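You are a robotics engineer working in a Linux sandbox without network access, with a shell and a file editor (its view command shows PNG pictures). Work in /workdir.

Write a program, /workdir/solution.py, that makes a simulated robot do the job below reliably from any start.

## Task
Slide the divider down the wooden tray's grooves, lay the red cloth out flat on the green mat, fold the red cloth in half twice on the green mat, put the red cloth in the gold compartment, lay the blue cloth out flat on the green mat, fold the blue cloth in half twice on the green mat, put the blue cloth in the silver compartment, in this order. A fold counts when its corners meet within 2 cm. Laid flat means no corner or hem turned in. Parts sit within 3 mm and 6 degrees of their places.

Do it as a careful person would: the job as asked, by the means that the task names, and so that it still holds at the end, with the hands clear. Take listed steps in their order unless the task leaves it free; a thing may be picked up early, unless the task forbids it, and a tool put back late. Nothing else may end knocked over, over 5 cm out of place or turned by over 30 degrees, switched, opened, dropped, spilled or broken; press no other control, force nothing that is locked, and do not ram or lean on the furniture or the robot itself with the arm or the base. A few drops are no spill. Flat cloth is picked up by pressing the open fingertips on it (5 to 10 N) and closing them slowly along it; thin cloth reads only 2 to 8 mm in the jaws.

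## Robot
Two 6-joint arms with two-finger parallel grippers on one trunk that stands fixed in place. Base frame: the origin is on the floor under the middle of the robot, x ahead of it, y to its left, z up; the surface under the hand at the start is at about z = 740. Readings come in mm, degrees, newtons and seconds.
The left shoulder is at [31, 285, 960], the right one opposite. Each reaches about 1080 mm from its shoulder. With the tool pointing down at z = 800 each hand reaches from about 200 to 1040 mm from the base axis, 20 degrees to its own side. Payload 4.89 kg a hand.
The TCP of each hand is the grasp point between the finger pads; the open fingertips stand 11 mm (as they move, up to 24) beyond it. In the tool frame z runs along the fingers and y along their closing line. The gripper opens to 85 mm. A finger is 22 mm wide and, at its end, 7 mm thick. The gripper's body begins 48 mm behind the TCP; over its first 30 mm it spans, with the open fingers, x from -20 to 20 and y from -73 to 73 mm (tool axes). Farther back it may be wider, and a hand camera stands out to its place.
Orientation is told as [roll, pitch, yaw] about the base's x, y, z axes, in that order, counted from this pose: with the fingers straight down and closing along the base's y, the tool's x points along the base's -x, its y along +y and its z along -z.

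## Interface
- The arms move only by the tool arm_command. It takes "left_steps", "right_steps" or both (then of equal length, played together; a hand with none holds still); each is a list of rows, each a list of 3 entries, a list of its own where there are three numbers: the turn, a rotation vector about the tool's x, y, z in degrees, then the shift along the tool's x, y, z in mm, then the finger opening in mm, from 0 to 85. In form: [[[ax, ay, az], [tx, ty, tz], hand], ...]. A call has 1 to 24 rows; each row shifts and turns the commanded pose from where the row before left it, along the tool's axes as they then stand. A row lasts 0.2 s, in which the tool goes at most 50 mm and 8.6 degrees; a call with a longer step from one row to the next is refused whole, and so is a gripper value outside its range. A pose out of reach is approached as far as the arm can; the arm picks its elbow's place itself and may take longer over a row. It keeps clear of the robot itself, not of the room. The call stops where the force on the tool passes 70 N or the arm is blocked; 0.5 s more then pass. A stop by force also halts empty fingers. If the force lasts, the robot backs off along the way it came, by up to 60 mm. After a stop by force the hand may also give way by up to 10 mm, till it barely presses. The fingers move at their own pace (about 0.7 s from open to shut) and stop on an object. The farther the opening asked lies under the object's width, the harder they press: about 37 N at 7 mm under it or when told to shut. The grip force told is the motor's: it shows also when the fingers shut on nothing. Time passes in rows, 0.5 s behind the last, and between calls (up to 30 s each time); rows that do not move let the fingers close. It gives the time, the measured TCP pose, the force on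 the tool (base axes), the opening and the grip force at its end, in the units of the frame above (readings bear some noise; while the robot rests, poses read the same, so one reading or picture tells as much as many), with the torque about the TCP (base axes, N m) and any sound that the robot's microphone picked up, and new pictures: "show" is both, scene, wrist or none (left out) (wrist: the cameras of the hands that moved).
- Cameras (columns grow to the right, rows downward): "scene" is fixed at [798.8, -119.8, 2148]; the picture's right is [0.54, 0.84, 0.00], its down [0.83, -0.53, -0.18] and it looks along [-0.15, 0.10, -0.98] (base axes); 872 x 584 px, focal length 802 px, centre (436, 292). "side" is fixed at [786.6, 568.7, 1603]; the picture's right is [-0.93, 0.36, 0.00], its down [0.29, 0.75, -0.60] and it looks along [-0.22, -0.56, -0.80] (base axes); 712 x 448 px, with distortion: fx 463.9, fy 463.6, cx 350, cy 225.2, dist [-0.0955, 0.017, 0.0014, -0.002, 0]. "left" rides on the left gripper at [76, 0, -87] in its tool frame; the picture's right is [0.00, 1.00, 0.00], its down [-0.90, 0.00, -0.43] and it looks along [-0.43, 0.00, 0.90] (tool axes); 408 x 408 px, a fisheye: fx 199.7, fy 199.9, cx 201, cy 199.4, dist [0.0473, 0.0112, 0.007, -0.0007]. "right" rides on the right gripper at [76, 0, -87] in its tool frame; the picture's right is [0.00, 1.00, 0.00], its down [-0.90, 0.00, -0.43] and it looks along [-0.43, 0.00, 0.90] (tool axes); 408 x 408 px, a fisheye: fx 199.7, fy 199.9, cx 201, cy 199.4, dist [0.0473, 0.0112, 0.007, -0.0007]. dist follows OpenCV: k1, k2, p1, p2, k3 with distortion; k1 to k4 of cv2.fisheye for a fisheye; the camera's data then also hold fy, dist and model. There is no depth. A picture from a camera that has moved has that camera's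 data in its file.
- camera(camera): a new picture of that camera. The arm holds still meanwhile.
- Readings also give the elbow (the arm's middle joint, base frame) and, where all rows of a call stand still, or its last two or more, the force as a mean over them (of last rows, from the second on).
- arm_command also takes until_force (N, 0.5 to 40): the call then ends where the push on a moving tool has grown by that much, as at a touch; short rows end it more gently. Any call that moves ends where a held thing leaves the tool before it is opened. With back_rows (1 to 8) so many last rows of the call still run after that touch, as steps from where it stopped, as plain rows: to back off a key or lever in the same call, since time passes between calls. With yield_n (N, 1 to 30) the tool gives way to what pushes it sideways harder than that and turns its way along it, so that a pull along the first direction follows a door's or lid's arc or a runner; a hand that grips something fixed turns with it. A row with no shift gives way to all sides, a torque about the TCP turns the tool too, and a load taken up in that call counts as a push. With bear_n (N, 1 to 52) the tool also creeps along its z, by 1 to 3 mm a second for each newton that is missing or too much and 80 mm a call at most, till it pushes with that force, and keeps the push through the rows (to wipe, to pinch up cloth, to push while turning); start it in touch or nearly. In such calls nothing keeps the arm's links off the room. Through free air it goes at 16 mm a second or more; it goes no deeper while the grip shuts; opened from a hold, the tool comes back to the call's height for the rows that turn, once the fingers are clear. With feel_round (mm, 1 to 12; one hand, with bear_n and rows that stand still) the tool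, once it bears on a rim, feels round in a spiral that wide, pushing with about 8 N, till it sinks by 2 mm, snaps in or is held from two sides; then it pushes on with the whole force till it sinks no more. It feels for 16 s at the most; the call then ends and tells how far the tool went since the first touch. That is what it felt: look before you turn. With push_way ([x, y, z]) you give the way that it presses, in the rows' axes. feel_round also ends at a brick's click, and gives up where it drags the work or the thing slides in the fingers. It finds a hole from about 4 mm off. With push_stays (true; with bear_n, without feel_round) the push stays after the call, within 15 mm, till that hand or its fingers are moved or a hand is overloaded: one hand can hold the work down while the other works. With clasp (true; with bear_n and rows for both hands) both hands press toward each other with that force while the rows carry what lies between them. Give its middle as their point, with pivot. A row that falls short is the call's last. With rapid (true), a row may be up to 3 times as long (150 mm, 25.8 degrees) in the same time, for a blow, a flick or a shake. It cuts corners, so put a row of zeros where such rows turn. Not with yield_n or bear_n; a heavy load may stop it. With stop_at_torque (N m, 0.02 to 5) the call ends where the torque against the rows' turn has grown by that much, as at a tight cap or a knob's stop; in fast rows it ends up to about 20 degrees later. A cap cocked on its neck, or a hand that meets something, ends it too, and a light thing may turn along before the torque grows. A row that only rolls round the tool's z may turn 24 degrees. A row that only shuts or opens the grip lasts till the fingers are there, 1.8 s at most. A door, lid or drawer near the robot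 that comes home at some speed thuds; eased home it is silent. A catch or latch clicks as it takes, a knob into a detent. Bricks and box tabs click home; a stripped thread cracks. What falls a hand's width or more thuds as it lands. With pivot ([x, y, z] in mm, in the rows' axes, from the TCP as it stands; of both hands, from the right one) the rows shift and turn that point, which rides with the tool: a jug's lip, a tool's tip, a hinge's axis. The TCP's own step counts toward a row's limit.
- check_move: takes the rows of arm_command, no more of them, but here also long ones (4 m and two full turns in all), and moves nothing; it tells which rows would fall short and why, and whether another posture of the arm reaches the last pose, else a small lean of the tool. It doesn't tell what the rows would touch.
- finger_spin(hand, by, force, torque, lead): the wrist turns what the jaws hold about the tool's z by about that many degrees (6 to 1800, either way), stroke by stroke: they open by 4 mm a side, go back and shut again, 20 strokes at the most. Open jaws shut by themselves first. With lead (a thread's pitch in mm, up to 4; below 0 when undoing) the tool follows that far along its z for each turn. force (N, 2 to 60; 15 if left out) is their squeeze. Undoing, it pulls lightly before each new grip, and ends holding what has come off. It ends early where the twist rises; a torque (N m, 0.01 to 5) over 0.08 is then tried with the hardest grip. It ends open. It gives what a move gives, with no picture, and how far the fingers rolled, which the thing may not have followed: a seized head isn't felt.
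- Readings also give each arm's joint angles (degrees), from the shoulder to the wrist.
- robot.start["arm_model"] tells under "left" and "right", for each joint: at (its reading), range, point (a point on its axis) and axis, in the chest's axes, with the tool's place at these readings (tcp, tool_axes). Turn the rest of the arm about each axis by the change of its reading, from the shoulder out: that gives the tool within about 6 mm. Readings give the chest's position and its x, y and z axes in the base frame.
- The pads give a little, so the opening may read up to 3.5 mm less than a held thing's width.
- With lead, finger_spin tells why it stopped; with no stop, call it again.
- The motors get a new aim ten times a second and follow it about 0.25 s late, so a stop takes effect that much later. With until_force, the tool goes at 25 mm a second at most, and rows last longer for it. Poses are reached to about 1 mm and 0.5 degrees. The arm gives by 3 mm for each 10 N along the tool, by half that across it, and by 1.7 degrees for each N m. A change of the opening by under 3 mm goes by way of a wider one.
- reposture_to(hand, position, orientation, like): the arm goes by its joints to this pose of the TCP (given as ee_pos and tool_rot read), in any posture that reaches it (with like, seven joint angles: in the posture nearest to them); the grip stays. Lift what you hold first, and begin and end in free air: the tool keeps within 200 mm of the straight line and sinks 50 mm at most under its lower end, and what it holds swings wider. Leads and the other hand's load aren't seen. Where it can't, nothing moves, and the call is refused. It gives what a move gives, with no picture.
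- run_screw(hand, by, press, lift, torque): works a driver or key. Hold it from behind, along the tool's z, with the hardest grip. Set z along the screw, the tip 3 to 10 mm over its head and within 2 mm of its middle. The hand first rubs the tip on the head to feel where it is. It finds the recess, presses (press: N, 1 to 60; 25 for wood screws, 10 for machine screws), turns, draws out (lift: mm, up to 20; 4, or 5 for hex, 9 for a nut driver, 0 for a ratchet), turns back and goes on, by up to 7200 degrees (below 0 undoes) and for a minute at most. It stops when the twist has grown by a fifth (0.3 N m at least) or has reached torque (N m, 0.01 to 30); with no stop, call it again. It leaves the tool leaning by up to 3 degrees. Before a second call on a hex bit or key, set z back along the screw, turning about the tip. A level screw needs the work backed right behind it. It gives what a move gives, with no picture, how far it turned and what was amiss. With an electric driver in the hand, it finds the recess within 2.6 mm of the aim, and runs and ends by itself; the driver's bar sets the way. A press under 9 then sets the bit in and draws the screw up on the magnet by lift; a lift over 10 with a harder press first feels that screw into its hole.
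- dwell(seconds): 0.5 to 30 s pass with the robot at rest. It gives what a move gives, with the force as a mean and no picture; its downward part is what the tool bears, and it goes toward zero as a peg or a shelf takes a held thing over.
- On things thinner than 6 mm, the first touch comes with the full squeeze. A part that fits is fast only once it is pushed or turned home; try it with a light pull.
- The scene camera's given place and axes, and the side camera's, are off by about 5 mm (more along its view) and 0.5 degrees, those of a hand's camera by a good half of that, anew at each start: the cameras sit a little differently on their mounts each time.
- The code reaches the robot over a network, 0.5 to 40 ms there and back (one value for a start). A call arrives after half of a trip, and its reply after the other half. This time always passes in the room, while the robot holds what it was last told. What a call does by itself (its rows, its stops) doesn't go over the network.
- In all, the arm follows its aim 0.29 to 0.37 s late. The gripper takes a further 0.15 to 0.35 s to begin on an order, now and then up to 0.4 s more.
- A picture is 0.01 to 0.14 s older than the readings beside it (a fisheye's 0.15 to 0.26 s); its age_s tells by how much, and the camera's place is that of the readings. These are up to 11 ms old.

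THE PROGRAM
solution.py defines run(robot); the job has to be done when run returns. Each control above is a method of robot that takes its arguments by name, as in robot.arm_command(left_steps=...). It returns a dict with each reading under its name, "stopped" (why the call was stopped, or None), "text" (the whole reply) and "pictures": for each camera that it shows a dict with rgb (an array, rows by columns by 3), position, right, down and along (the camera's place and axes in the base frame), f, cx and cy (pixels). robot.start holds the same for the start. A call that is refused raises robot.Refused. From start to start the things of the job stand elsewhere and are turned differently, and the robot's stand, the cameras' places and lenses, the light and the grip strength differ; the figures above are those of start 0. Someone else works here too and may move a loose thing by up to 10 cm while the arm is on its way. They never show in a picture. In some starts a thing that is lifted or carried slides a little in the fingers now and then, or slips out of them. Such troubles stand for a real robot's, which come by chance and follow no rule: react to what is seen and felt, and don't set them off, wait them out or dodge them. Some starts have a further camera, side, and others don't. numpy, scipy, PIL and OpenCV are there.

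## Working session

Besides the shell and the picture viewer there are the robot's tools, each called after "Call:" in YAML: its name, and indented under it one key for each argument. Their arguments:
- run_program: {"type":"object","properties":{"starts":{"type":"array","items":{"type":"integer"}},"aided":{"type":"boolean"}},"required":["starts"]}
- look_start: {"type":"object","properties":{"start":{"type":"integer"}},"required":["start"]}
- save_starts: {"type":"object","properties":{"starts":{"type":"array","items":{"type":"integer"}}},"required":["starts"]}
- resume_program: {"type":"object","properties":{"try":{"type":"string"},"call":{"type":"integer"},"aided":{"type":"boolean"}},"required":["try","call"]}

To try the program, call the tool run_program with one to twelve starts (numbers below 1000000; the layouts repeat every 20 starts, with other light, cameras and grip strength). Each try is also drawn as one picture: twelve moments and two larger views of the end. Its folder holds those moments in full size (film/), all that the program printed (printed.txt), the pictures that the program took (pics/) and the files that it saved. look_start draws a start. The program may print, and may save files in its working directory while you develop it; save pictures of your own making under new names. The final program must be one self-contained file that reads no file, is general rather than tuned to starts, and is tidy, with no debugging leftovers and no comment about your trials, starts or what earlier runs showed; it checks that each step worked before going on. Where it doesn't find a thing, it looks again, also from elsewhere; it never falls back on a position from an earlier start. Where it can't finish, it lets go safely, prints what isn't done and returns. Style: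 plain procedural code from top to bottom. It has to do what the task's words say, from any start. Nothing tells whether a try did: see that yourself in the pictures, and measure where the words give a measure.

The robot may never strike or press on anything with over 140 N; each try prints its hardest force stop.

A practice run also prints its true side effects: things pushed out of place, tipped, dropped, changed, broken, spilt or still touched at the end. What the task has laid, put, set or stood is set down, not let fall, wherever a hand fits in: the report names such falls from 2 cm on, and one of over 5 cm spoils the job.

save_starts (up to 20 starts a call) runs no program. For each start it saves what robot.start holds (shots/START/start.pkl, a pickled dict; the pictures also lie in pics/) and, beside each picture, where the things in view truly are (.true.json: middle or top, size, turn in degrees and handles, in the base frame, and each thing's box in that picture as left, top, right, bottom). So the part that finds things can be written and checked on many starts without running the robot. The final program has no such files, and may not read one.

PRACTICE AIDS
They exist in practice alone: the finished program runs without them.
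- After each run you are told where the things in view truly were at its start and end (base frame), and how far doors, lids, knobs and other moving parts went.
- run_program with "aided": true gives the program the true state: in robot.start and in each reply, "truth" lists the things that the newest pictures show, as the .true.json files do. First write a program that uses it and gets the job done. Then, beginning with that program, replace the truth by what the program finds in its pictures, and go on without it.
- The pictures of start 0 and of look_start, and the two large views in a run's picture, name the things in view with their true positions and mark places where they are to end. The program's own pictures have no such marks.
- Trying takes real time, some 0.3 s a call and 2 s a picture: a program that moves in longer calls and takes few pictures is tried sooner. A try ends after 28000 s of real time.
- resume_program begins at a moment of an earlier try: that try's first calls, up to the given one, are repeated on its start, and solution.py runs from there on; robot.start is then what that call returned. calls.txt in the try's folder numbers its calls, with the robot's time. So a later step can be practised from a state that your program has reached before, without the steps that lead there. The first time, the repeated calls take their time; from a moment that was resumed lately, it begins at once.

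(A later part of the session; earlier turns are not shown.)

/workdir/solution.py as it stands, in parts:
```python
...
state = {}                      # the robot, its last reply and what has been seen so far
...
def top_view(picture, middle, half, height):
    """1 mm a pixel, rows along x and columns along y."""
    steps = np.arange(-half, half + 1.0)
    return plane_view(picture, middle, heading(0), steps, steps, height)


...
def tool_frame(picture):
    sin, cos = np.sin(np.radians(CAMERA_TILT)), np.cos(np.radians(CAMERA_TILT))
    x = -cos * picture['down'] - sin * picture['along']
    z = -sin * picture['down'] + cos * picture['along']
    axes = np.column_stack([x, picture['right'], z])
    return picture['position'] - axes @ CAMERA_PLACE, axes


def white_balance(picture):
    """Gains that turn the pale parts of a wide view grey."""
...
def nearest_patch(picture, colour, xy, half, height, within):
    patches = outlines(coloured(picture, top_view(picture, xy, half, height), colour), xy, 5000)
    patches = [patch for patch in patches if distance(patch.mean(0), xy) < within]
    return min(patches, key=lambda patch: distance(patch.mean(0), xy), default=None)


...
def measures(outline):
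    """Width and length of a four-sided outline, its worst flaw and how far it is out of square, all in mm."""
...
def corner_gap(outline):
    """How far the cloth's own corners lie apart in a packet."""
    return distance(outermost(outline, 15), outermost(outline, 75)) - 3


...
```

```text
truly, at the start (base frame, mm): dark divider middle [841.0, 114.0, 767.0], turned -69.0 degrees; red cloth middle [553.0, -291.0, 758.0]; green mat top [614.0, 15.0, 741.0], turned -90.0 degrees; gold compartment top [527.0, 330.0, 745.0], turned -90.0 degrees; blue cloth middle [728.0, -291.0, 757.0]; silver compartment top [701.0, 330.0, 745.0], turned -90.0 degrees; wooden cloth tray middle [614.0, 330.0, 760.0], turned -90.0 degrees; purple case middle [589.0, 495.0, 753.0], turned -97.0 degrees; white case middle [679.0, 490.0, 753.0], turned -85.0 degrees; clogged cartridge middle [534.0, -560.0, 763.0], turned -90.0 degrees; slotted block middle [841.0, 114.0, 747.0], turned -69.0 degrees; scrap tray middle [649.0, -510.0, 751.0], turned -90.0 degrees; mailer right side middle [582.0, 580.0, 741.0], turned to 0.0 degrees (shut 90.0, open 0.0); mailer right back ear middle [657.0, 580.0, 741.0], turned to 0.0 degrees (shut 90.0, open 0.0)
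truly, at the end (base frame, mm): dark divider middle [613.0, 332.0, 768.0], turned -90.0 degrees; red cloth middle [530.0, 335.0, 752.0]; green mat top [614.0, 15.0, 741.0], turned -90.0 degrees; gold compartment top [525.0, 332.0, 745.0], turned -90.0 degrees; blue cloth middle [700.0, 333.0, 752.0]; silver compartment top [699.0, 333.0, 745.0], turned -90.0 degrees; purple case middle [589.0, 495.0, 753.0], turned -97.0 degrees; clogged cartridge middle [534.0, -560.0, 763.0], turned -90.0 degrees; wooden cloth tray middle [612.0, 333.0, 760.0], turned -90.0 degrees; scrap tray middle [649.0, -510.0, 751.0], turned -90.0 degrees; white case middle [679.0, 490.0, 753.0], turned -85.0 degrees; mailer right front ear middle [506.0, 580.0, 741.0], turned to 0.0 degrees (shut 90.0, open 0.0); knurled filter nut middle [639.0, -660.0, 847.0], turned -90.0 degrees; mailer right side middle [582.0, 580.0, 741.0], turned to 0.0 degrees (shut 90.0, open 0.0); filter cover middle [639.0, -660.0, 802.0], turned -90.0 degrees; mailer right back ear middle [657.0, 580.0, 741.0], turned to 0.0 degrees (shut 90.0, open 0.0)
truly, parts that move: mailer right side turns from 90 (shut) to 0 (open) degrees: 0 at the start, 0 to 0 on the way, 0 at the end; mailer right back ear turns from 90 (shut) to 0 (open) degrees: 0 at the start, 0 to 0 on the way, 0 at the end; mailer right front ear turns from 90 (shut) to 0 (open) degrees: 0 at the start, 0 to 0 on the way, 0 at the end; mailer right lid wing turns from 90 (shut) to 0 (open) degrees: 0 at the start, 0 to 0 on the way, 0 at the end; mailer front wall turns from 90 (shut) to 0 (open) degrees: -0 at the start, -0 to -0 on the way, -0 at the end; mailer wall top turns from 90 (shut) to 0 (open) degrees: -0 at the start, -0 to -0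 on the way, -0 at the end; mailer inner wall turns from 90 (shut) to 0 (open) degrees: -0 at the start, -0 to -0 on the way, -0 at the end; mailer lid turns from 90 (shut) to 0 (open) degrees: -0 at the start, -0 to -0 on the way, -0 at the end
The divider is down in its grooves.
The red cloth lies flat: 251 by 253 mm.
The red cloth is neatly folded once: 126 by 255 mm.
The red cloth is neatly folded twice: 127 by 129 mm.
The red cloth is neatly put away: 120 by 130 mm.
The blue cloth lies flat: 254 by 257 mm.
The blue cloth is neatly folded once: 127 by 258 mm.
The blue cloth is badly folded once: 124 by 263 mm.
Beginning again with the blue cloth.
The blue cloth lies flat: 250 by 253 mm.
The blue cloth is neatly folded once: 129 by 256 mm.
The blue cloth is neatly folded twice: 129 by 130 mm.
The blue cloth is badly put away: 126 by 127 mm.
Beginning again with the blue cloth.
The blue cloth lies flat: 249 by 254 mm.
The blue cloth is neatly folded once: 128 by 257 mm.
The blue cloth is neatly folded once: 126 by 258 mm.
The blue cloth is neatly put away: 124 by 124 mm.

start 104: the program ran to its end; ended at 4347 s after 2022 calls; force stops 0; side effects: none; picture: runs/033_start104/film.png
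truly, at the start (base frame, mm): dark divider middle [835.0, 177.0, 767.0], turned -103.0 degrees; red cloth middle [553.0, -291.0, 758.0]; green mat top [614.0, 15.0, 741.0], turned -90.0 degrees; gold compartment top [527.0, 330.0, 745.0], turned -90.0 degrees; blue cloth middle [728.0, -291.0, 757.0]; silver compartment top [701.0, 330.0, 745.0], turned -90.0 degrees; wooden cloth tray middle [614.0, 330.0, 760.0], turned -90.0 degrees; scrap tray middle [649.0, -510.0, 751.0], turned -90.0 degrees; slotted block middle [835.0, 177.0, 747.0], turned -103.0 degrees; clogged cartridge middle [534.0, -560.0, 763.0], turned -90.0 degrees; purple case middle [589.0, 495.0, 753.0], turned -97.0 degrees; white case middle [679.0, 490.0, 753.0], turned -85.0 degrees
truly, at the end (base frame, mm): dark divider middle [614.0, 331.0, 768.0], turned -90.0 degrees; red cloth middle [635.0, 61.0, 751.0]; green mat top [614.0, 15.0, 741.0], turned -90.0 degrees; gold compartment top [527.0, 331.0, 745.0], turned -90.0 degrees; blue cloth middle [728.0, -291.0, 757.0]; silver compartment top [701.0, 331.0, 745.0], turned -90.0 degrees; purple case middle [589.0, 495.0, 753.0], turned -97.0 degrees; clogged cartridge middle [534.0, -560.0, 763.0], turned -90.0 degrees; wooden cloth tray middle [614.0, 331.0, 760.0], turned -90.0 degrees; scrap tray middle [649.0, -510.0, 751.0], turned -90.0 degrees; white case middle [679.0, 490.0, 753.0], turned -85.0 degrees; mailer right front ear middle [506.0, 580.0, 741.0], turned to 0.0 degrees (shut 90.0, open 0.0); knurled filter nut middle [639.0, -660.0, 847.0], turned -90.0 degrees; mailer right side middle [582.0, 580.0, 741.0], turned to 0.0 degrees (shut 90.0, open 0.0); filter cover middle [639.0, -660.0, 802.0], turned -90.0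 degrees; mailer right back ear middle [657.0, 580.0, 741.0], turned to 0.0 degrees (shut 90.0, open 0.0)
truly, parts that move: mailer right front ear turns from 90 (shut) to 0 (open) degrees: 0 at the start, 0 to 0 on the way, 0 at the end; mailer right side turns from 90 (shut) to 0 (open) degrees: 0 at the start, 0 to 0 on the way, 0 at the end; mailer right back ear turns from 90 (shut) to 0 (open) degrees: 0 at the start, 0 to 0 on the way, 0 at the end; mailer right lid wing turns from 90 (shut) to 0 (open) degrees: 0 at the start, 0 to 0 on the way, 0 at the end; mailer front wall turns from 90 (shut) to 0 (open) degrees: -0 at the start, -0 to -0 on the way, -0 at the end; mailer wall top turns from 90 (shut) to 0 (open) degrees: -0 at the start, -0 to -0 on the way, -0 at the end; mailer inner wall turns from 90 (shut) to 0 (open) degrees: -0 at the start, -0 to -0 on the way, -0 at the end; mailer back wall turns from 90 (shut) to 0 (open) degrees: -0 at the start, -0 to -0 on the way, -0 at the end
ded once: 120 by 256 mm.
The red cloth is badly folded once: 117 by 256 mm.
Beginning again with the red cloth.
The red cloth lies flat: 249 by 253 mm.
The red cloth is neatly folded once: 124 by 255 mm.
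The red cloth is badly folded twice: 127 by 137 mm.
Beginning again with the red cloth.
The red cloth lies flat: 248 by 253 mm.
The red cloth is badly folded once: 116 by 257 mm.
Beginning again with the red cloth.
The red cloth lies flat: 250 by 254 mm.
The red cloth is badly folded once: 116 by 263 mm.
Beginning again with the red cloth.
The red cloth lies flat: 248 by 249 mm.
The red cloth is badly folded once: 114 by 257 mm.
Beginning again with the red cloth.
The red cloth lies flat: 249 by 253 mm.
The red cloth is badly folded once: 115 by 259 mm.
Beginning again with the red cloth.
The red cloth lies flat: 248 by 253 mm.
The red cloth is badly folded once: 114 by 259 mm.
Beginning again with the red cloth.
The red cloth lies flat: 248 by 254 mm.
The red cloth is badly folded once: 115 by 259 mm.
Beginning again with the red cloth.
The red cloth lies flat: 249 by 253 mm.
The red cloth is badly folded once: 114 by 258 mm.
Beginning again with the red cloth.
The red cloth lies flat: 251 by 254 mm.
The red cloth is badly folded once: 115 by 260 mm.
Beginning again with the red cloth.
The red cloth lies flat: 248 by 254 mm.
The red cloth is badly folded once: 116 by 260 mm.
Beginning again with the red cloth.
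The red cloth lies flat: 248 by 254 mm.
The red cloth is badly folded once: 116 by 261 mm.
Beginning again with the red cloth.
The red cloth lies flat: 248 by 252 mm.
The red cloth is neatly folded once: 126 by 255 mm.
The red cloth is neatly folded once: 124 by 257 mm.
The red cloth is badly folded twice: 124 by 132 mm.
Beginning again with the red cloth.
The red cloth lies flat: 246 by 252 mm.
The red cloth is neatly folded once: 124 by 255 mm.
The red cloth is neatly folded twice: 126 by 128 mm.
The red cloth is badly put away: 126 by 131 mm.
Beginning again with the red cloth.
The red cloth lies flat: 248 by 253 mm.
The red cloth is neatly folded once: 125 by 258 mm.
The red cloth is neatly folded once: 124 by 258 mm.
The red cloth is neatly folded once: 123 by 259 mm.
The red cloth is neatly folded once: 123 by 258 mm.
The red cloth is badly put away: 128 by 131 mm.
Beginning again with the red cloth.
Not done: folding the red cloth and putting it in the gold compartment
Not done: folding the blue cloth and putting it in the silver compartment

start 105: the program ran to its end; ended at 1156 s after 564 calls; force stops 0; side effects: none; picture: runs/033_start105/film.png
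truly, at the start (base frame, mm): dark divider middle [850.0, 134.0, 767.0], turned -117.0 degrees; red cloth middle [553.0, -291.0, 758.0]; green mat top [614.0, 15.0, 741.0], turned -90.0 degrees; gold compartment top [527.0, 330.0, 745.0], turned -90.0 degrees; blue cloth middle [728.0, -291.0, 757.0]; silver compartment top [701.0, 330.0, 745.0], turned -90.0 degrees; wooden cloth tray middle [614.0, 330.0, 760.0], turned -90.0 degrees; knurled filter nut middle [639.0, -660.0, 847.0], turned -90.0 degrees; scrap tray middle [649.0, -510.0, 751.0], turned -90.0 degrees; slotted block middle [850.0, 134.0, 747.0], turned -117.0 degrees; clogged cartridge middle [534.0, -560.0, 763.0], turned -90.0 degrees; filter cover middle [639.0, -660.0, 802.0], turned -90.0 degrees; purple case middle [589.0, 495.0, 753.0], turned -97.0 degrees; white case middle [679.0, 490.0, 753.0], turned -85.0 degrees
truly, at the end (base frame, mm): dark divider middle [614.0, 333.0, 768.0], turned -90.0 degrees; red cloth middle [528.0, 336.0, 752.0]; green mat top [614.0, 15.0, 741.0], turned -90.0 degrees; gold compartment top [527.0, 333.0, 745.0], turned -90.0 degrees; blue cloth middle [694.0, 333.0, 751.0]; silver compartment top [701.0, 333.0, 745.0], turned -90.0 degrees; purple case middle [589.0, 495.0, 753.0], turned -97.0 degrees; wooden cloth tray middle [614.0, 333.0, 760.0], turned -90.0 degrees; clogged cartridge middle [534.0, -560.0, 763.0], turned -90.0 degrees; white case middle [679.0, 490.0, 753.0], turned -85.0 degrees; scrap tray middle [649.0, -510.0, 751.0], turned -90.0 degrees; mailer right front ear middle [506.0, 580.0, 741.0], turned to 0.0 degrees (shut 90.0, open 0.0); mailer right side middle [582.0, 580.0, 741.0], turned to 0.0 degrees (shut 90.0,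 open 0.0); knurled filter nut middle [639.0, -660.0, 847.0], turned -90.0 degrees; filter cover middle [639.0, -660.0, 802.0], turned -90.0 degrees; mailer right back ear middle [657.0, 580.0, 741.0], turned to 0.0 degrees (shut 90.0, open 0.0)
truly, parts that move: mailer right front ear turns from 90 (shut) to 0 (open) degrees: 0 at the start, 0 to 0 on the way, 0 at the end; mailer right side turns from 90 (shut) to 0 (open) degrees: 0 at the start, 0 to 0 on the way, 0 at the end; mailer right back ear turns from 90 (shut) to 0 (open) degrees: 0 at the start, 0 to 0 on the way, 0 at the end; mailer right lid wing turns from 90 (shut) to 0 (open) degrees: 0 at the start, 0 to 0 on the way, 0 at the end; mailer front wall turns from 90 (shut) to 0 (open) degrees: -0 at the start, -0 to -0 on the way, -0 at the end; mailer wall top turns from 90 (shut) to 0 (open) degrees: -0 at the start, -0 to -0 on the way, -0 at the end; mailer inner wall turns from 90 (shut) to 0 (open) degrees: -0 at the start, -0 to -0 on the way, -0 at the end; mailer back wall turns from 90 (shut) to 0 (open) degrees: -0 at the start, -0 to -0 on the way, -0 at the end
The divider is down in its grooves.
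The red cloth lies flat: 249 by 253 mm.
The red cloth is neatly folded once: 124 by 257 mm.
The red cloth is badly folded once: 122 by 262 mm.
Beginning again with the red cloth.
The red cloth lies flat: 251 by 254 mm.
The red cloth is neatly folded once: 125 by 258 mm.
The red cloth is neatly folded twice: 124 by 129 mm.
The red cloth is neatly put away: 121 by 125 mm.
The blue cloth lies flat: 248 by 254 mm.
The blue cloth is neatly folded once: 125 by 260 mm.
The blue cloth is neatly folded twice: 127 by 131 mm.
The blue cloth is neatly folded twice: 127 by 128 mm.
The blue cloth is neatly folded twice: 123 by 128 mm.
The blue cloth is neatly put away: 121 by 129 mm.

start 106: the program ran to its end; ended at 2022 s after 939 calls; force stops 0; side effects: none; picture: runs/033_start106/film.png
truly, at the start (base frame, mm): dark divider middle [836.0, -5.0, 767.0], turned -74.0 degrees; red cloth middle [553.0, -291.0, 758.0]; green mat top [614.0, 15.0, 741.0], turned -90.0 degrees; gold compartment top [527.0, 330.0, 745.0], turned -90.0 degrees; blue cloth middle [729.0, -291.0, 757.0]; silver compartment top [701.0, 330.0, 745.0], turned -90.0 degrees; wooden cloth tray middle [614.0, 330.0, 760.0], turned -90.0 degrees; scrap tray middle [649.0, -510.0, 751.0], turned -90.0 degrees; slotted block middle [836.0, -5.0, 747.0], turned -74.0 degrees; clogged cartridge middle [534.0, -560.0, 763.0], turned -90.0 degrees; knurled filter nut middle [639.0, -660.0, 847.0], turned -90.0 degrees; filter cover middle [639.0, -660.0, 802.0], turned -90.0 degrees; white case middle [679.0, 490.0, 753.0], turned -85.0 degrees; purple case middle [589.0, 495.0, 753.0], turned -97.0 degrees
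truly, at the end (base frame, mm): dark divider middle [614.0, 334.0, 768.0], turned -90.0 degrees; red cloth middle [529.0, 336.0, 752.0]; green mat top [614.0, 15.0, 741.0], turned -90.0 degrees; gold compartment top [527.0, 334.0, 745.0], turned -90.0 degrees; blue cloth middle [706.0, 338.0, 749.0]; silver compartment top [701.0, 334.0, 745.0], turned -90.0 degrees; purple case middle [589.0, 495.0, 753.0], turned -97.0 degrees; clogged cartridge middle [534.0, -560.0, 763.0], turned -90.0 degrees; wooden cloth tray middle [614.0, 334.0, 760.0], turned -90.0 degrees; scrap tray middle [649.0, -510.0, 751.0], turned -90.0 degrees; white case middle [679.0, 490.0, 753.0], turned -85.0 degrees; knurled filter nut middle [639.0, -660.0, 847.0], turned -90.0 degrees; mailer right front ear middle [506.0, 580.0, 741.0], turned to 0.0 degrees (shut 90.0, open 0.0); mailer right side middle [582.0, 580.0, 741.0], turned to 0.0 degrees (shut 90.0, open 0.0); filter cover middle [639.0, -660.0, 802.0], turned -90.0 degrees; mailer right back ear middle [657.0, 580.0, 741.0], turned to 0.0 degrees (shut 90.0, open 0.0)
truly, parts that move: mailer right front ear turns from 90 (shut) to 0 (open) degrees: 0 at the start, 0 to 0 on the way, 0 at the end; mailer right side turns from 90 (shut) to 0 (open) degrees: 0 at the start, 0 to 0 on the way, 0 at the end; mailer right back ear turns from 90 (shut) to 0 (open) degrees: 0 at the start, 0 to 0 on the way, 0 at the end; mailer right lid wing turns from 90 (shut) to 0 (open) degrees: 0 at the start, 0 to 0 on the way, 0 at the end; mailer front wall turns from 90 (shut) to 0 (open) degrees: -0 at the start, -0 to -0 on the way, -0 at the end; mailer wall top turns from 90 (shut) to 0 (open) degrees: -0 at the start, -0 to -0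 on the way, -0 at the end; mailer inner wall turns from 90 (shut) to 0 (open) degrees: -0 at the start, -0 to -0 on the way, -0 at the end; mailer back wall turns from 90 (shut) to 0 (open) degrees: -0 at the start, -0 to -0 on the way, -0 at the end
The divider is down in its grooves.
The red cloth lies flat: 251 by 252 mm.
The red cloth is badly folded once: 122 by 254 mm.
Beginning again with the red cloth.
The red cloth lies flat: 250 by 254 mm.
The red cloth is neatly folded once: 122 by 259 mm.
The red cloth is neatly folded once: 121 by 259 mm.
The red cloth is neatly folded once: 122 by 258 mm.
The red cloth is neatly folded once: 123 by 257 mm.
The red cloth is neatly folded once: 123 by 259 mm.
The red cloth is badly folded twice: 127 by 128 mm.
Beginning again with the red cloth.
The red cloth lies flat: 249 by 254 mm.
The red cloth is badly folded once: 117 by 257 mm.
Beginning again with the red cloth.
The red cloth lies flat: 246 by 255 mm.
The red cloth is badly folded once: 116 by 258 mm.
Beginning again with the red cloth.
The red cloth lies flat: 247 by 255 mm.
The red cloth is neatly folded once: 118 by 257 mm.
The red cloth is neatly folded twice: 119 by 129 mm.
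The red cloth is badly put away: 121 by 123 mm.
Beginning again with the red cloth.
The red cloth lies flat: 250 by 253 mm.
The red cloth is neatly folded once: 125 by 252 mm.
The red cloth is neatly folded once: 124 by 256 mm.
The red cloth is neatly folded once: 123 by 259 mm.
The red cloth is neatly folded once: 123 by 259 mm.
The red cloth is neatly folded once: 123 by 260 mm.
The red cloth is badly put away: 121 by 124 mm.
Beginning again with the red cloth.
The red cloth lies flat: 248 by 249 mm.
The red cloth is neatly folded once: 126 by 253 mm.
The red cloth is neatly put away: 124 by 126 mm.
The blue cloth lies flat: 253 by 256 mm.
The blue cloth is neatly folded once: 126 by 260 mm.
The blue cloth is badly folded once: 125 by 262 mm.
Beginning again with the blue cloth.
The blue cloth lies flat: 254 by 258 mm.
The blue cloth is neatly folded once: 128 by 259 mm.
The blue cloth is neatly folded once: 126 by 260 mm.
The blue cloth is neatly folded twice: 127 by 130 mm.
The blue cloth is neatly put away: 123 by 128 mm.

start 107: the program ran to its end; ended at 5031 s after 2517 calls; force stops 0; side effects: none; picture: runs/033_start107/film.png
truly, at the start (base frame, mm): dark divider middle [860.0, 139.0, 767.0], turned -70.0 degrees; red cloth middle [553.0, -291.0, 758.0]; green mat top [614.0, 15.0, 741.0], turned -90.0 degrees; gold compartment top [527.0, 330.0, 745.0], turned -90.0 degrees; blue cloth middle [729.0, -291.0, 757.0]; silver compartment top [701.0, 330.0, 745.0], turned -90.0 degrees; wooden cloth tray middle [614.0, 330.0, 760.0], turned -90.0 degrees; scrap tray middle [649.0, -510.0, 751.0], turned -90.0 degrees; slotted block middle [860.0, 139.0, 747.0], turned -70.0 degrees; white case middle [679.0, 490.0, 753.0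], turned -85.0 degrees; knurled filter nut middle [639.0, -660.0, 847.0], turned -90.0 degrees; clogged cartridge middle [534.0, -560.0, 763.0], turned -90.0 degrees; purple case middle [589.0, 495.0, 753.0], turned -97.0 degrees; filter cover middle [639.0, -660.0, 802.0], turned -90.0 degrees
truly, at the end (base frame, mm): dark divider middle [614.0, 334.0, 768.0], turned -90.0 degrees; red cloth middle [532.0, 337.0, 752.0]; green mat top [614.0, 15.0, 741.0], turned -90.0 degrees; gold compartment top [527.0, 334.0, 745.0], turned -90.0 degrees; blue cloth middle [729.0, -291.0, 757.0]; silver compartment top [701.0, 334.0, 745.0], turned -90.0 degrees; purple case middle [589.0, 495.0, 753.0], turned -97.0 degrees; clogged cartridge middle [534.0, -560.0, 763.0], turned -90.0 degrees; wooden cloth tray middle [614.0, 334.0, 760.0], turned -90.0 degrees; scrap tray middle [649.0, -510.0, 751.0], turned -90.0 degrees; white case middle [679.0, 490.0, 753.0], turned -85.0 degrees; mailer right front ear middle [506.0, 580.0, 741.0], turned to 0.0 degrees (shut 90.0, open 0.0); knurled filter nut middle [639.0, -660.0, 847.0], turned -90.0 degrees; mailer right side middle [582.0, 580.0, 741.0], turned to 0.0 degrees (shut 90.0, open 0.0); filter cover middle [639.0, -660.0, 802.0], turned -90.0 degrees; mailer right back ear middle [657.0, 580.0, 741.0], turned to 0.0 degrees (shut 90.0, open 0.0)
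truly, parts that move: mailer right front ear turns from 90 (shut) to 0 (open) degrees: 0 at the start, 0 to 0 on the way, 0 at the end; mailer right side turns from 90 (shut) to 0 (open) degrees: 0 at the start, 0 to 0 on the way, 0 at the end; mailer right back ear turns from 90 (shut) to 0 (open) degrees: 0 at the start, 0 to 0 on the way, 0 at the end; mailer right lid wing turns from 90 (shut) to 0 (open) degrees: 0 at the start, 0 to 0 on the way, 0 at the end; mailer front wall turns from 90 (shut) to 0 (open) degrees: -0 at the start, -0 to -0 on the way, -0 at the end; mailer wall top turns from 90 (shut) to 0 (open) degrees: -0 at the start, -0 to -0 on the way, -0 at the end; mailer inner wall turns from 90 (shut) to 0 (open) degrees: -0 at the start, -0 to -0 on the way, -0 at the end; mailer back wall turns from 90 (shut) to 0 (open) degrees: -0 at the start, -0 to -0 on the way, -0 at the end
The divider is down in its grooves.
The red cloth lies flat: 251 by 251 mm.
The red cloth is badly folded once: 122 by 257 mm.
Beginning again with the red cloth.
The red cloth lies flat: 249 by 253 mm.
The red cloth is badly folded once: 121 by 261 mm.
Beginning again with the red cloth.
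The red cloth lies flat: 248 by 254 mm.
The red cloth is neatly folded once: 123 by 259 mm.
The red cloth is neatly folded once: 121 by 261 mm.
The red cloth is neatly folded once: 122 by 261 mm.
The red cloth is badly folded twice: 121 by 139 mm.
Beginning again with the red cloth.
The red cloth lies flat: 250 by 255 mm.
The red cloth is badly folded once: 119 by 255 mm.
Beginning again with the red cloth.
The red cloth lies flat: 251 by 254 mm.
The red cloth is neatly folded once: 124 by 256 mm.
The red cloth is neatly folded once: 124 by 258 mm.
The red cloth is neatly folded once: 123 by 258 mm.
The red cloth is neatly folded once: 123 by 258 mm.
The red cloth is badly folded twice: 124 by 130 mm.
Beginning again with the red cloth.
The red cloth lies flat: 247 by 253 mm.
The red cloth is neatly folded once: 123 by 255 mm.
The red cloth is neatly folded once: 123 by 257 mm.
The red cloth is badly folded twice: 121 by 131 mm.
Beginning again with the red cloth.
The red cloth lies flat: 249 by 253 mm.
The red cloth is neatly folded once: 125 by 256 mm.
The red cloth is badly folded twice: 120 by 136 mm.
Beginning again with the red cloth.
The red cloth lies flat: 250 by 253 mm.
The red cloth is neatly folded once: 124 by 256 mm.
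The red cloth is neatly folded once: 124 by 257 mm.
The red cloth is neatly folded once: 123 by 258 mm.
The red cloth is neatly folded once: 124 by 258 mm.
The red cloth is neatly folded twice: 125 by 130 mm.
The red cloth is neatly put away: 121 by 127 mm.
Not done: folding the blue cloth and putting it in the silver compartment

start 108: the program ran to its end; ended at 2480 s after 1177 calls; force stops 0; side effects: none; picture: runs/033_start108/film.png
truly, at the start (base frame, mm): dark divider middle [862.0, 191.0, 767.0], turned -64.0 degrees; red cloth middle [553.0, -291.0, 758.0]; green mat top [614.0, 15.0, 741.0], turned -90.0 degrees; gold compartment top [527.0, 330.0, 745.0], turned -90.0 degrees; blue cloth middle [729.0, -291.0, 757.0]; silver compartment top [701.0, 330.0, 745.0], turned -90.0 degrees; scrap tray middle [649.0, -510.0, 751.0], turned -90.0 degrees; knurled filter nut middle [639.0, -660.0, 847.0], turned -90.0 degrees; wooden cloth tray middle [614.0, 330.0, 760.0], turned -90.0 degrees; filter cover middle [639.0, -660.0, 802.0], turned -90.0 degrees; clogged cartridge middle [534.0, -560.0, 763.0], turned -90.0 degrees; filter leaflet middle [948.0, -660.0, 873.0], turned -90.0 degrees
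truly, at the end (base frame, mm): dark divider middle [615.0, 331.0, 768.0], turned -90.0 degrees; red cloth middle [529.0, 339.0, 749.0]; green mat top [614.0, 15.0, 741.0], turned -90.0 degrees; gold compartment top [528.0, 332.0, 745.0], turned -90.0 degrees; blue cloth middle [697.0, 342.0, 750.0]; silver compartment top [702.0, 332.0, 745.0], turned -90.0 degrees; purple case middle [589.0, 495.0, 753.0], turned -97.0 degrees; clogged cartridge middle [534.0, -560.0, 763.0], turned -90.0 degrees; wooden cloth tray middle [615.0, 332.0, 760.0], turned -90.0 degrees; scrap tray middle [649.0, -510.0, 751.0], turned -90.0 degrees; white case middle [679.0, 490.0, 753.0], turned -85.0 degrees; mailer right front ear middle [506.0, 580.0, 741.0], turned to 0.0 degrees (shut 90.0, open 0.0); knurled filter nut middle [639.0, -660.0, 847.0], turned -90.0 degrees; mailer right side middle [582.0, 580.0, 741.0], turned to 0.0 degrees (shut 90.0, open 0.0); filter cover middle [639.0, -660.0, 802.0], turned -90.0 degrees; mailer right back ear middle [657.0, 580.0, 741.0], turned to 0.0 degrees (shut 90.0, open 0.0)
truly, parts that move: mailer right front ear turns from 90 (shut) to 0 (open) degrees: 0 at the start, 0 to 0 on the way, 0 at the end; mailer right side turns from 90 (shut) to 0 (open) degrees: 0 at the start, 0 to 0 on the way, 0 at the end; mailer right back ear turns from 90 (shut) to 0 (open) degrees: 0 at the start, 0 to 0 on the way, 0 at the end; mailer right lid wing turns from 90 (shut) to 0 (open) degrees: 0 at the start, 0 to 0 on the way, 0 at the end; mailer front wall turns from 90 (shut) to 0 (open) degrees: -0 at the start, -0 to -0 on the way, -0 at the end; mailer wall top turns from 90 (shut) to 0 (open) degrees: -0 at the start, -0 to -0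 on the way, -0 at the end; mailer inner wall turns from 90 (shut) to 0 (open) degrees: -0 at the start, -0 to -0 on the way, -0 at the end; mailer back wall turns from 90 (shut) to 0 (open) degrees: -0 at the start, -0 to -0 on the way, -0 at the end
The divider is down in its grooves.
The red cloth lies flat: 248 by 254 mm.
The red cloth is neatly folded once: 124 by 254 mm.
The red cloth is neatly folded once: 122 by 255 mm.
The red cloth is neatly folded once: 123 by 256 mm.
The red cloth is neatly folded once: 123 by 256 mm.
The red cloth is badly folded twice: 124 by 129 mm.
Beginning again with the red cloth.
The red cloth lies flat: 250 by 250 mm.
The red cloth is neatly folded once: 126 by 254 mm.
The red cloth is neatly folded once: 124 by 258 mm.
The red cloth is badly folded twice: 124 by 130 mm.
Beginning again with the red cloth.
The red cloth lies flat: 249 by 251 mm.
The red cloth is neatly folded once: 124 by 253 mm.
The red cloth is badly folded twice: 126 by 128 mm.
Beginning again with the red cloth.
The red cloth lies flat: 248 by 248 mm.
The red cloth is neatly folded once: 124 by 252 mm.
The red cloth is neatly folded once: 122 by 257 mm.
The red cloth is neatly folded once: 122 by 257 mm.
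The red cloth is neatly folded once: 123 by 257 mm.
The red cloth is neatly folded twice: 123 by 124 mm.
The red cloth is neatly put away: 125 by 126 mm.
The blue cloth lies flat: 253 by 256 mm.
The blue cloth is neatly folded once: 127 by 260 mm.
The blue cloth is neatly folded once: 125 by 260 mm.
The blue cloth is neatly folded twice: 123 by 130 mm.
The blue cloth is badly put away: 127 by 128 mm.
Beginning again with the blue cloth.
The blue cloth lies flat: 253 by 253 mm.
The blue cloth is neatly folded once: 127 by 258 mm.
The blue cloth is neatly folded once: 126 by 261 mm.
The blue cloth is badly folded twice: 128 by 135 mm.
Beginning again with the blue cloth.
The blue cloth lies flat: 251 by 253 mm.
The blue cloth is neatly folded once: 127 by 260 mm.
The blue cloth is neatly folded once: 127 by 261 mm.
The blue cloth is neatly folded once: 127 by 257 mm.
The blue cloth is neatly put away: 124 by 130 mm.

start 109: the program ran to its end; ended at 2713 s after 1318 calls; force stops 0; side effects: none; picture: runs/033_start109/film.png
truly, at the start (base frame, mm): dark divider middle [843.0, 96.0, 767.0], turned -98.0 degrees; red cloth middle [553.0, -291.0, 758.0]; green mat top [614.0, 15.0, 741.0], turned -90.0 degrees; gold compartment top [527.0, 330.0, 745.0], turned -90.0 degrees; blue cloth middle [729.0, -291.0, 757.0]; silver compartment top [701.0, 330.0, 745.0], turned -90.0 degrees; scrap tray middle [649.0, -510.0, 751.0], turned -90.0 degrees; clogged cartridge middle [534.0, -560.0, 763.0], turned -90.0 degrees; knurled filter nut middle [639.0, -660.0, 847.0], turned -90.0 degrees; filter cover middle [639.0, -660.0, 802.0], turned -90.0 degrees; wooden cloth tray middle [614.0, 330.0, 760.0], turned -90.0 degrees; purple case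 middle [589.0, 495.0, 753.0], turned -97.0 degrees
truly, at the end (base frame, mm): dark divider middle [614.0, 332.0, 768.0], turned -90.0 degrees; red cloth middle [526.0, 334.0, 751.0]; green mat top [614.0, 15.0, 741.0], turned -90.0 degrees; gold compartment top [526.0, 332.0, 745.0], turned -90.0 degrees; blue cloth middle [707.0, 339.0, 749.0]; silver compartment top [700.0, 332.0, 745.0], turned -90.0 degrees; purple case middle [589.0, 495.0, 753.0], turned -97.0 degrees; clogged cartridge middle [534.0, -560.0, 763.0], turned -90.0 degrees; wooden cloth tray middle [613.0, 332.0, 760.0], turned -90.0 degrees; scrap tray middle [649.0, -510.0, 751.0], turned -90.0 degrees; white case middle [679.0, 490.0, 753.0], turned -85.0 degrees; mailer right front ear middle [506.0, 580.0, 741.0], turned to 0.0 degrees (shut 90.0, open 0.0); knurled filter nut middle [639.0, -660.0, 847.0], turned -90.0 degrees; mailer right side middle [582.0, 580.0, 741.0], turned to 0.0 degrees (shut 90.0, open 0.0); filter cover middle [639.0, -660.0, 802.0], turned -90.0 degrees; mailer right back ear middle [657.0, 580.0, 741.0], turned to 0.0 degrees (shut 90.0, open 0.0)
truly, parts that move: mailer right front ear turns from 90 (shut) to 0 (open) degrees: 0 at the start, 0 to 0 on the way, 0 at the end; mailer right side turns from 90 (shut) to 0 (open) degrees: 0 at the start, 0 to 0 on the way, 0 at the end; mailer right back ear turns from 90 (shut) to 0 (open) degrees: 0 at the start, 0 to 0 on the way, 0 at the end; mailer right lid wing turns from 90 (shut) to 0 (open) degrees: 0 at the start, 0 to 0 on the way, 0 at the end; mailer front wall turns from 90 (shut) to 0 (open) degrees: -0 at the start, -0 to -0 on the way, -0 at the end; mailer wall top turns from 90 (shut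) to 0 (open) degrees: -0 at the start, -0 to -0 on the way, -0 at the end; mailer inner wall turns from 90 (shut) to 0 (open) degrees: -0 at the start, -0 to -0 on the way, -0 at the end; mailer back wall turns from 90 (shut) to 0 (open) degrees: -0 at the start, -0 to -0 on the way, -0 at the end
The divider is down in its grooves.
The red cloth lies flat: 250 by 252 mm.
The red cloth is badly folded once: 123 by 257 mm.
Beginning again with the red cloth.
The red cloth lies flat: 248 by 252 mm.
The red cloth is neatly folded once: 124 by 256 mm.
The red cloth is badly folded twice: 122 by 129 mm.
Beginning again with the red cloth.
The red cloth lies flat: 248 by 252 mm.
The red cloth is neatly folded once: 124 by 258 mm.
The red cloth is badly folded twice: 125 by 128 mm.
Beginning again with the red cloth.
The red cloth lies flat: 249 by 250 mm.
The red cloth is neatly folded once: 125 by 252 mm.
The red cloth is neatly folded once: 124 by 260 mm.
The red cloth is badly folded twice: 123 by 132 mm.
Beginning again with the red cloth.
The red cloth lies flat: 251 by 254 mm.
The red cloth is neatly folded once: 126 by 255 mm.
The red cloth is neatly folded once: 124 by 258 mm.
The red cloth is neatly folded once: 124 by 257 mm.
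The red cloth is neatly folded twice: 127 by 128 mm.
The red cloth is neatly folded twice: 121 by 124 mm.
The red cloth is neatly put away: 121 by 126 mm.
The blue cloth lies flat: 251 by 256 mm.
The blue cloth is neatly folded once: 124 by 259 mm.
The blue cloth is neatly folded once: 126 by 261 mm.
The blue cloth is neatly folded once: 126 by 261 mm.
The blue cloth is neatly folded twice: 126 by 130 mm.
The blue cloth is neatly put away: 127 by 127 mm.

start 110: the program ran to its end; ended at 1395 s after 663 calls; force stops 0; side effects: none; picture: runs/033_start110/film.png
truly, at the start (base frame, mm): dark divider middle [855.0, 76.0, 767.0], turned -104.0 degrees; red cloth middle [553.0, -291.0, 758.0]; green mat top [614.0, 15.0, 741.0], turned -90.0 degrees; gold compartment top [527.0, 330.0, 745.0], turned -90.0 degrees; blue cloth middle [729.0, -291.0, 757.0]; silver compartment top [701.0, 330.0, 745.0], turned -90.0 degrees; clogged cartridge middle [534.0, -560.0, 763.0], turned -90.0 degrees; scrap tray middle [649.0, -510.0, 751.0], turned -90.0 degrees; wooden cloth tray middle [614.0, 330.0, 760.0], turned -90.0 degrees; knurled filter nut middle [639.0, -660.0, 847.0], turned -90.0 degrees; filter cover middle [639.0, -660.0, 802.0], turned -90.0 degrees; slotted block middle [855.0, 76.0, 747.0], turned -104.0 degrees; purple case middle [589.0, 495.0, 753.0], turned -97.0 degrees
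truly, at the end (base frame, mm): dark divider middle [614.0, 332.0, 768.0], turned 90.0 degrees; red cloth middle [524.0, 329.0, 753.0]; green mat top [614.0, 15.0, 741.0], turned -90.0 degrees; gold compartment top [526.0, 332.0, 745.0], turned -90.0 degrees; blue cloth middle [700.0, 337.0, 750.0]; silver compartment top [700.0, 333.0, 745.0], turned -90.0 degrees; purple case middle [589.0, 495.0, 753.0], turned -97.0 degrees; clogged cartridge middle [534.0, -560.0, 763.0], turned -90.0 degrees; wooden cloth tray middle [613.0, 333.0, 760.0], turned -90.0 degrees; scrap tray middle [649.0, -510.0, 751.0], turned -90.0 degrees; white case middle [679.0, 490.0, 753.0], turned -85.0 degrees; mailer right front ear middle [506.0, 580.0, 741.0], turned to 0.0 degrees (shut 90.0, open 0.0); knurled filter nut middle [639.0, -660.0, 847.0], turned -90.0 degrees; mailer right side middle [582.0, 580.0, 741.0], turned to 0.0 degrees (shut 90.0, open 0.0); filter cover middle [639.0, -660.0, 802.0], turned -90.0 degrees; mailer right back ear middle [657.0, 580.0, 741.0], turned to 0.0 degrees (shut 90.0, open 0.0)
truly, parts that move: mailer right front ear turns from 90 (shut) to 0 (open) degrees: 0 at the start, 0 to 0 on the way, 0 at the end; mailer right side turns from 90 (shut) to 0 (open) degrees: 0 at the start, 0 to 0 on the way, 0 at the end; mailer right back ear turns from 90 (shut) to 0 (open) degrees: 0 at the start, 0 to 0 on the way, 0 at the end; mailer right lid wing turns from 90 (shut) to 0 (open) degrees: 0 at the start, 0 to 0 on the way, 0 at the end; mailer front wall turns from 90 (shut) to 0 (open) degrees: -0 at the start, -0 to -0 on the way, -0 at the end; mailer wall top turns from 90 (shut) to 0 (open) degrees: -0 at the start, -0 to -0 on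 the way, -0 at the end; mailer inner wall turns from 90 (shut) to 0 (open) degrees: -0 at the start, -0 to -0 on the way, -0 at the end; mailer lid turns from 90 (shut) to 0 (open) degrees: -0 at the start, -0 to -0 on the way, -0 at the end
The divider is not in its grooves; taking it up again.
The divider is not in its grooves; taking it up again.
The divider is down in its grooves.
The red cloth lies flat: 249 by 252 mm.
The red cloth is neatly folded once: 125 by 256 mm.
The red cloth is neatly folded once: 124 by 257 mm.
The red cloth is neatly folded once: 124 by 259 mm.
The red cloth is neatly folded once: 124 by 256 mm.
The red cloth is neatly folded twice: 122 by 130 mm.
The red cloth is neatly folded twice: 122 by 126 mm.
The red cloth is neatly folded twice: 121 by 122 mm.
The red cloth is neatly folded twice: 120 by 123 mm.
Beginning again with the red cloth.
The red cloth lies flat: 248 by 252 mm.
The red cloth is neatly folded once: 123 by 259 mm.
The red cloth is neatly put away: 123 by 124 mm.
The blue cloth lies flat: 251 by 256 mm.
The blue cloth is neatly folded once: 128 by 260 mm.
The blue cloth is badly folded once: 125 by 264 mm.
Beginning again with the blue cloth.
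The blue cloth lies flat: 250 by 255 mm.
The blue cloth is neatly folded once: 127 by 260 mm.
The blue cloth is neatly folded once: 125 by 259 mm.
The blue cloth is neatly folded twice: 125 by 130 mm.
The blue cloth is neatly put away: 122 by 123 mm.

start 111: the program ran to its end; ended at 2983 s after 1431 calls; force stops 0; side effects: none; picture: runs/033_start111/film.png
truly, at the start (base frame, mm): dark divider middle [827.0, 27.0, 767.0], turned -85.0 degrees; red cloth middle [553.0, -291.0, 758.0]; green mat top [614.0, 15.0, 741.0], turned -90.0 degrees; gold compartment top [527.0, 330.0, 745.0], turned -90.0 degrees; blue cloth middle [729.0, -291.0, 757.0]; silver compartment top [701.0, 330.0, 745.0], turned -90.0 degrees; scrap tray middle [649.0, -510.0, 751.0], turned -90.0 degrees; wooden cloth tray middle [614.0, 330.0, 760.0], turned -90.0 degrees; clogged cartridge middle [534.0, -560.0, 763.0], turned -90.0 degrees; knurled filter nut middle [639.0, -660.0, 847.0], turned -90.0 degrees; filter cover middle [639.0, -660.0, 802.0], turned -90.0 degrees; slotted block middle [827.0, 27.0, 747.0], turned -85.0 degrees; purple case middle [589.0, 495.0, 753.0], turned -97.0 degrees; white case middle [679.0, 490.0, 753.0], turned -85.0 degrees
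truly, at the end (base frame, mm): dark divider middle [611.0, 333.0, 768.0], turned -90.0 degrees; red cloth middle [527.0, 339.0, 753.0]; green mat top [614.0, 15.0, 741.0], turned -90.0 degrees; gold compartment top [523.0, 334.0, 745.0], turned -90.0 degrees; blue cloth middle [699.0, 338.0, 749.0]; silver compartment top [697.0, 333.0, 745.0], turned -90.0 degrees; purple case middle [589.0, 495.0, 753.0], turned -97.0 degrees; clogged cartridge middle [534.0, -560.0, 763.0], turned -90.0 degrees; wooden cloth tray middle [610.0, 334.0, 760.0], turned -90.0 degrees; scrap tray middle [649.0, -510.0, 751.0], turned -90.0 degrees; white case middle [679.0, 490.0, 753.0], turned -85.0 degrees; mailer right front ear middle [506.0, 580.0, 741.0], turned to 0.0 degrees (shut 90.0, open 0.0); knurled filter nut middle [639.0, -660.0, 847.0], turned -90.0 degrees; mailer right side middle [582.0, 580.0, 741.0], turned to 0.0 degrees (shut 90.0, open 0.0); filter cover middle [639.0, -660.0, 802.0], turned -90.0 degrees; mailer right back ear middle [657.0, 580.0, 741.0], turned to 0.0 degrees (shut 90.0, open 0.0)
truly, parts that move: mailer right front ear turns from 90 (shut) to 0 (open) degrees: 0 at the start, 0 to 0 on the way, 0 at the end; mailer right side turns from 90 (shut) to 0 (open) degrees: 0 at the start, 0 to 0 on the way, 0 at the end; mailer right back ear turns from 90 (shut) to 0 (open) degrees: 0 at the start, 0 to 0 on the way, 0 at the end; mailer right lid wing turns from 90 (shut) to 0 (open) degrees: 0 at the start, 0 to 0 on the way, 0 at the end; mailer front wall turns from 90 (shut) to 0 (open) degrees: -0 at the start, -0 to -0 on the way, -0 at the end; mailer wall top turns from 90 (shut) to 0 (open) degrees: -0 at the start, -0 to -0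 on the way, -0 at the end; mailer inner wall turns from 90 (shut) to 0 (open) degrees: -0 at the start, -0 to -0 on the way, -0 at the end; mailer back wall turns from 90 (shut) to 0 (open) degrees: -0 at the start, -0 to -0 on the way, -0 at the end
The divider is down in its grooves.
The red cloth lies flat: 250 by 255 mm.
The red cloth is neatly folded once: 125 by 255 mm.
The red cloth is badly folded twice: 129 by 133 mm.
Beginning again with the red cloth.
The red cloth lies flat: 252 by 254 mm.
The red cloth is neatly folded once: 123 by 253 mm.
The red cloth is neatly folded twice: 123 by 126 mm.
The red cloth is badly put away: 126 by 127 mm.
Beginning again with the red cloth.
The red cloth lies flat: 247 by 248 mm.
The red cloth is neatly folded once: 124 by 253 mm.
The red cloth is badly folded twice: 117 by 155 mm.
Beginning again with the red cloth.
The red cloth lies flat: 249 by 250 mm.
The red cloth is neatly folded once: 124 by 254 mm.
The red cloth is badly put away: 127 by 129 mm.
Beginning again with the red cloth.
The red cloth lies flat: 247 by 252 mm.
The red cloth is neatly folded once: 123 by 254 mm.
The red cloth is badly put away: 129 by 133 mm.
Beginning again with the red cloth.
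The red cloth lies flat: 250 by 251 mm.
The red cloth is neatly folded once: 124 by 255 mm.
The red cloth is neatly folded once: 123 by 256 mm.
The red cloth is neatly put away: 124 by 127 mm.
The blue cloth lies flat: 250 by 252 mm.
The blue cloth is neatly folded once: 125 by 257 mm.
The blue cloth is badly folded once: 124 by 266 mm.
Beginning again with the blue cloth.
The blue cloth lies flat: 253 by 255 mm.
The blue cloth is neatly folded once: 127 by 257 mm.
The blue cloth is neatly folded once: 126 by 260 mm.
The blue cloth is neatly folded once: 126 by 261 mm.
The blue cloth is neatly folded twice: 126 by 130 mm.
The blue cloth is neatly put away: 122 by 124 mm.
```

```bash
cd /workdir; cmp solution.py runs/033_start100/solution.py && echo same; cat > /tmp/j.py <<'EOF'
import sys,glob,json,cv2,numpy as np
sys.path.insert(0,'/workdir'); import final as m
m.state['z']=741.
def pics(k):
    fs=[f for f in glob.glob(f'/workdir/runs/033_start{k}/pics/*.json') if f.endswith(('left.json','right.json'))]
    return sorted(fs,key=lambda f:int(f.split('/')[-1].split('_')[0]))
def meta(f):
    p=json.load(open(f))
    for q in('position','right','down','along'): p[q]=np.array(p[q])
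    return p
def load(f):
    p=meta(f); p['rgb']=cv2.imread(f[:-4]+'png')[:,:,::-1].copy(); p['balance']=m.white_balance(p); return p
def tile(p,xy,half,h,size,t):
    v=np.clip(m.top_view(p,np.array(xy,float),half,h),0,255); v=(255*(v/255)**.75).astype(np.uint8)[:,:,::-1]
    v=cv2.resize(v,(size,size),interpolation=cv2.INTER_AREA).copy(); cv2.putText(v,t,(2,12),0,.42,(0,255,255),1); return v
def grid(ts,n):
    ts=ts+[ts[0]*0]*(-len(ts)%n); return np.vstack([np.hstack(ts[i:i+n]) for i in range(0,len(ts),n)])
ts=[]
for k in(100,102,103,105,106,108,109,110,111):
    fs=pics(k); got={}
    for f in fs[::-1]:
        c=m.tool_frame(meta(f))[0]
        if abs(c[2]-881)<4 and c[1]>300: got.setdefault('red' if c[0]<670 else 'blue',(f,c[:2]-[55,0]))
        if len(got)==2: break
    for col in('red','blue'):
        if col not in got: print(k,col,'no picture',len(fs)); continue
        f,xy=got[col]; p=load(f); o=m.nearest_patch(p,col,xy,280,12,120)
        print(k,col,np.round(m.measures(o)),round(m.corner_gap(o)))
        ts.append(tile(p,xy,100,12,260,f'{k}'))
if ts: cv2.imwrite('/workdir/end033.png',grid(ts,6))
ts=[]
for k in(101,104,107):
    fs=[f for f in pics(k) if f.endswith('right.json')]; print(k,len(fs))
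    a=int(len(fs)*.55)
    for f in [fs[i] for i in np.linspace(4,len(fs)-1,12).astype(int)]+fs[a:a+12]:
        ts.append(tile(load(f),(614,15),230,2,140,f"{k}:{f.split('/')[-1].split('_')[0]}"))
cv2.imwrite('/workdir/fail033.png',grid(ts,12))
EOF
timeout 40 python3 /tmp/j.py; grep -c "Beginning again" runs/033_start10[147]/printed.txt; grep -c "badly folded once" runs/033_start104/printed.txt; grep -i -E "stop|force" runs/033_start101/calls.txt | head -5
```

```text
same
100 red [125. 126.   9.  10.] -1
100 blue [117. 127.   5.   4.] 0
102 red [127. 129.   2.   0.] 6
102 blue [124. 127.   4.   3.] 12
103 red [120. 130.   5.   7.] -1
103 blue [124. 124.   7.   7.] 9
105 red [121. 126.   5.   5.] 0
105 blue [122. 129.   9.   5.] 1
106 red [123. 125.   5.  13.] -1
106 blue [121. 127.   3.   2.] 0
108 red [126. 128.   6.   8.] 15
108 blue [125. 131.   4.   1.] 15
109 red [118. 123.   6.   5.] -1
109 blue [123. 123.   8.   0.] 12
110 red [122. 123.   9.   2.] 11
110 blue [121. 122.   2.   2.] 1
111 red [125. 128.   2.   5.] 6
111 blue [124. 126.   3.   2.] 8
101 161
104 182
107 225
runs/033_start101/printed.txt:1
runs/033_start104/printed.txt:20
runs/033_start107/printed.txt:7
13
```

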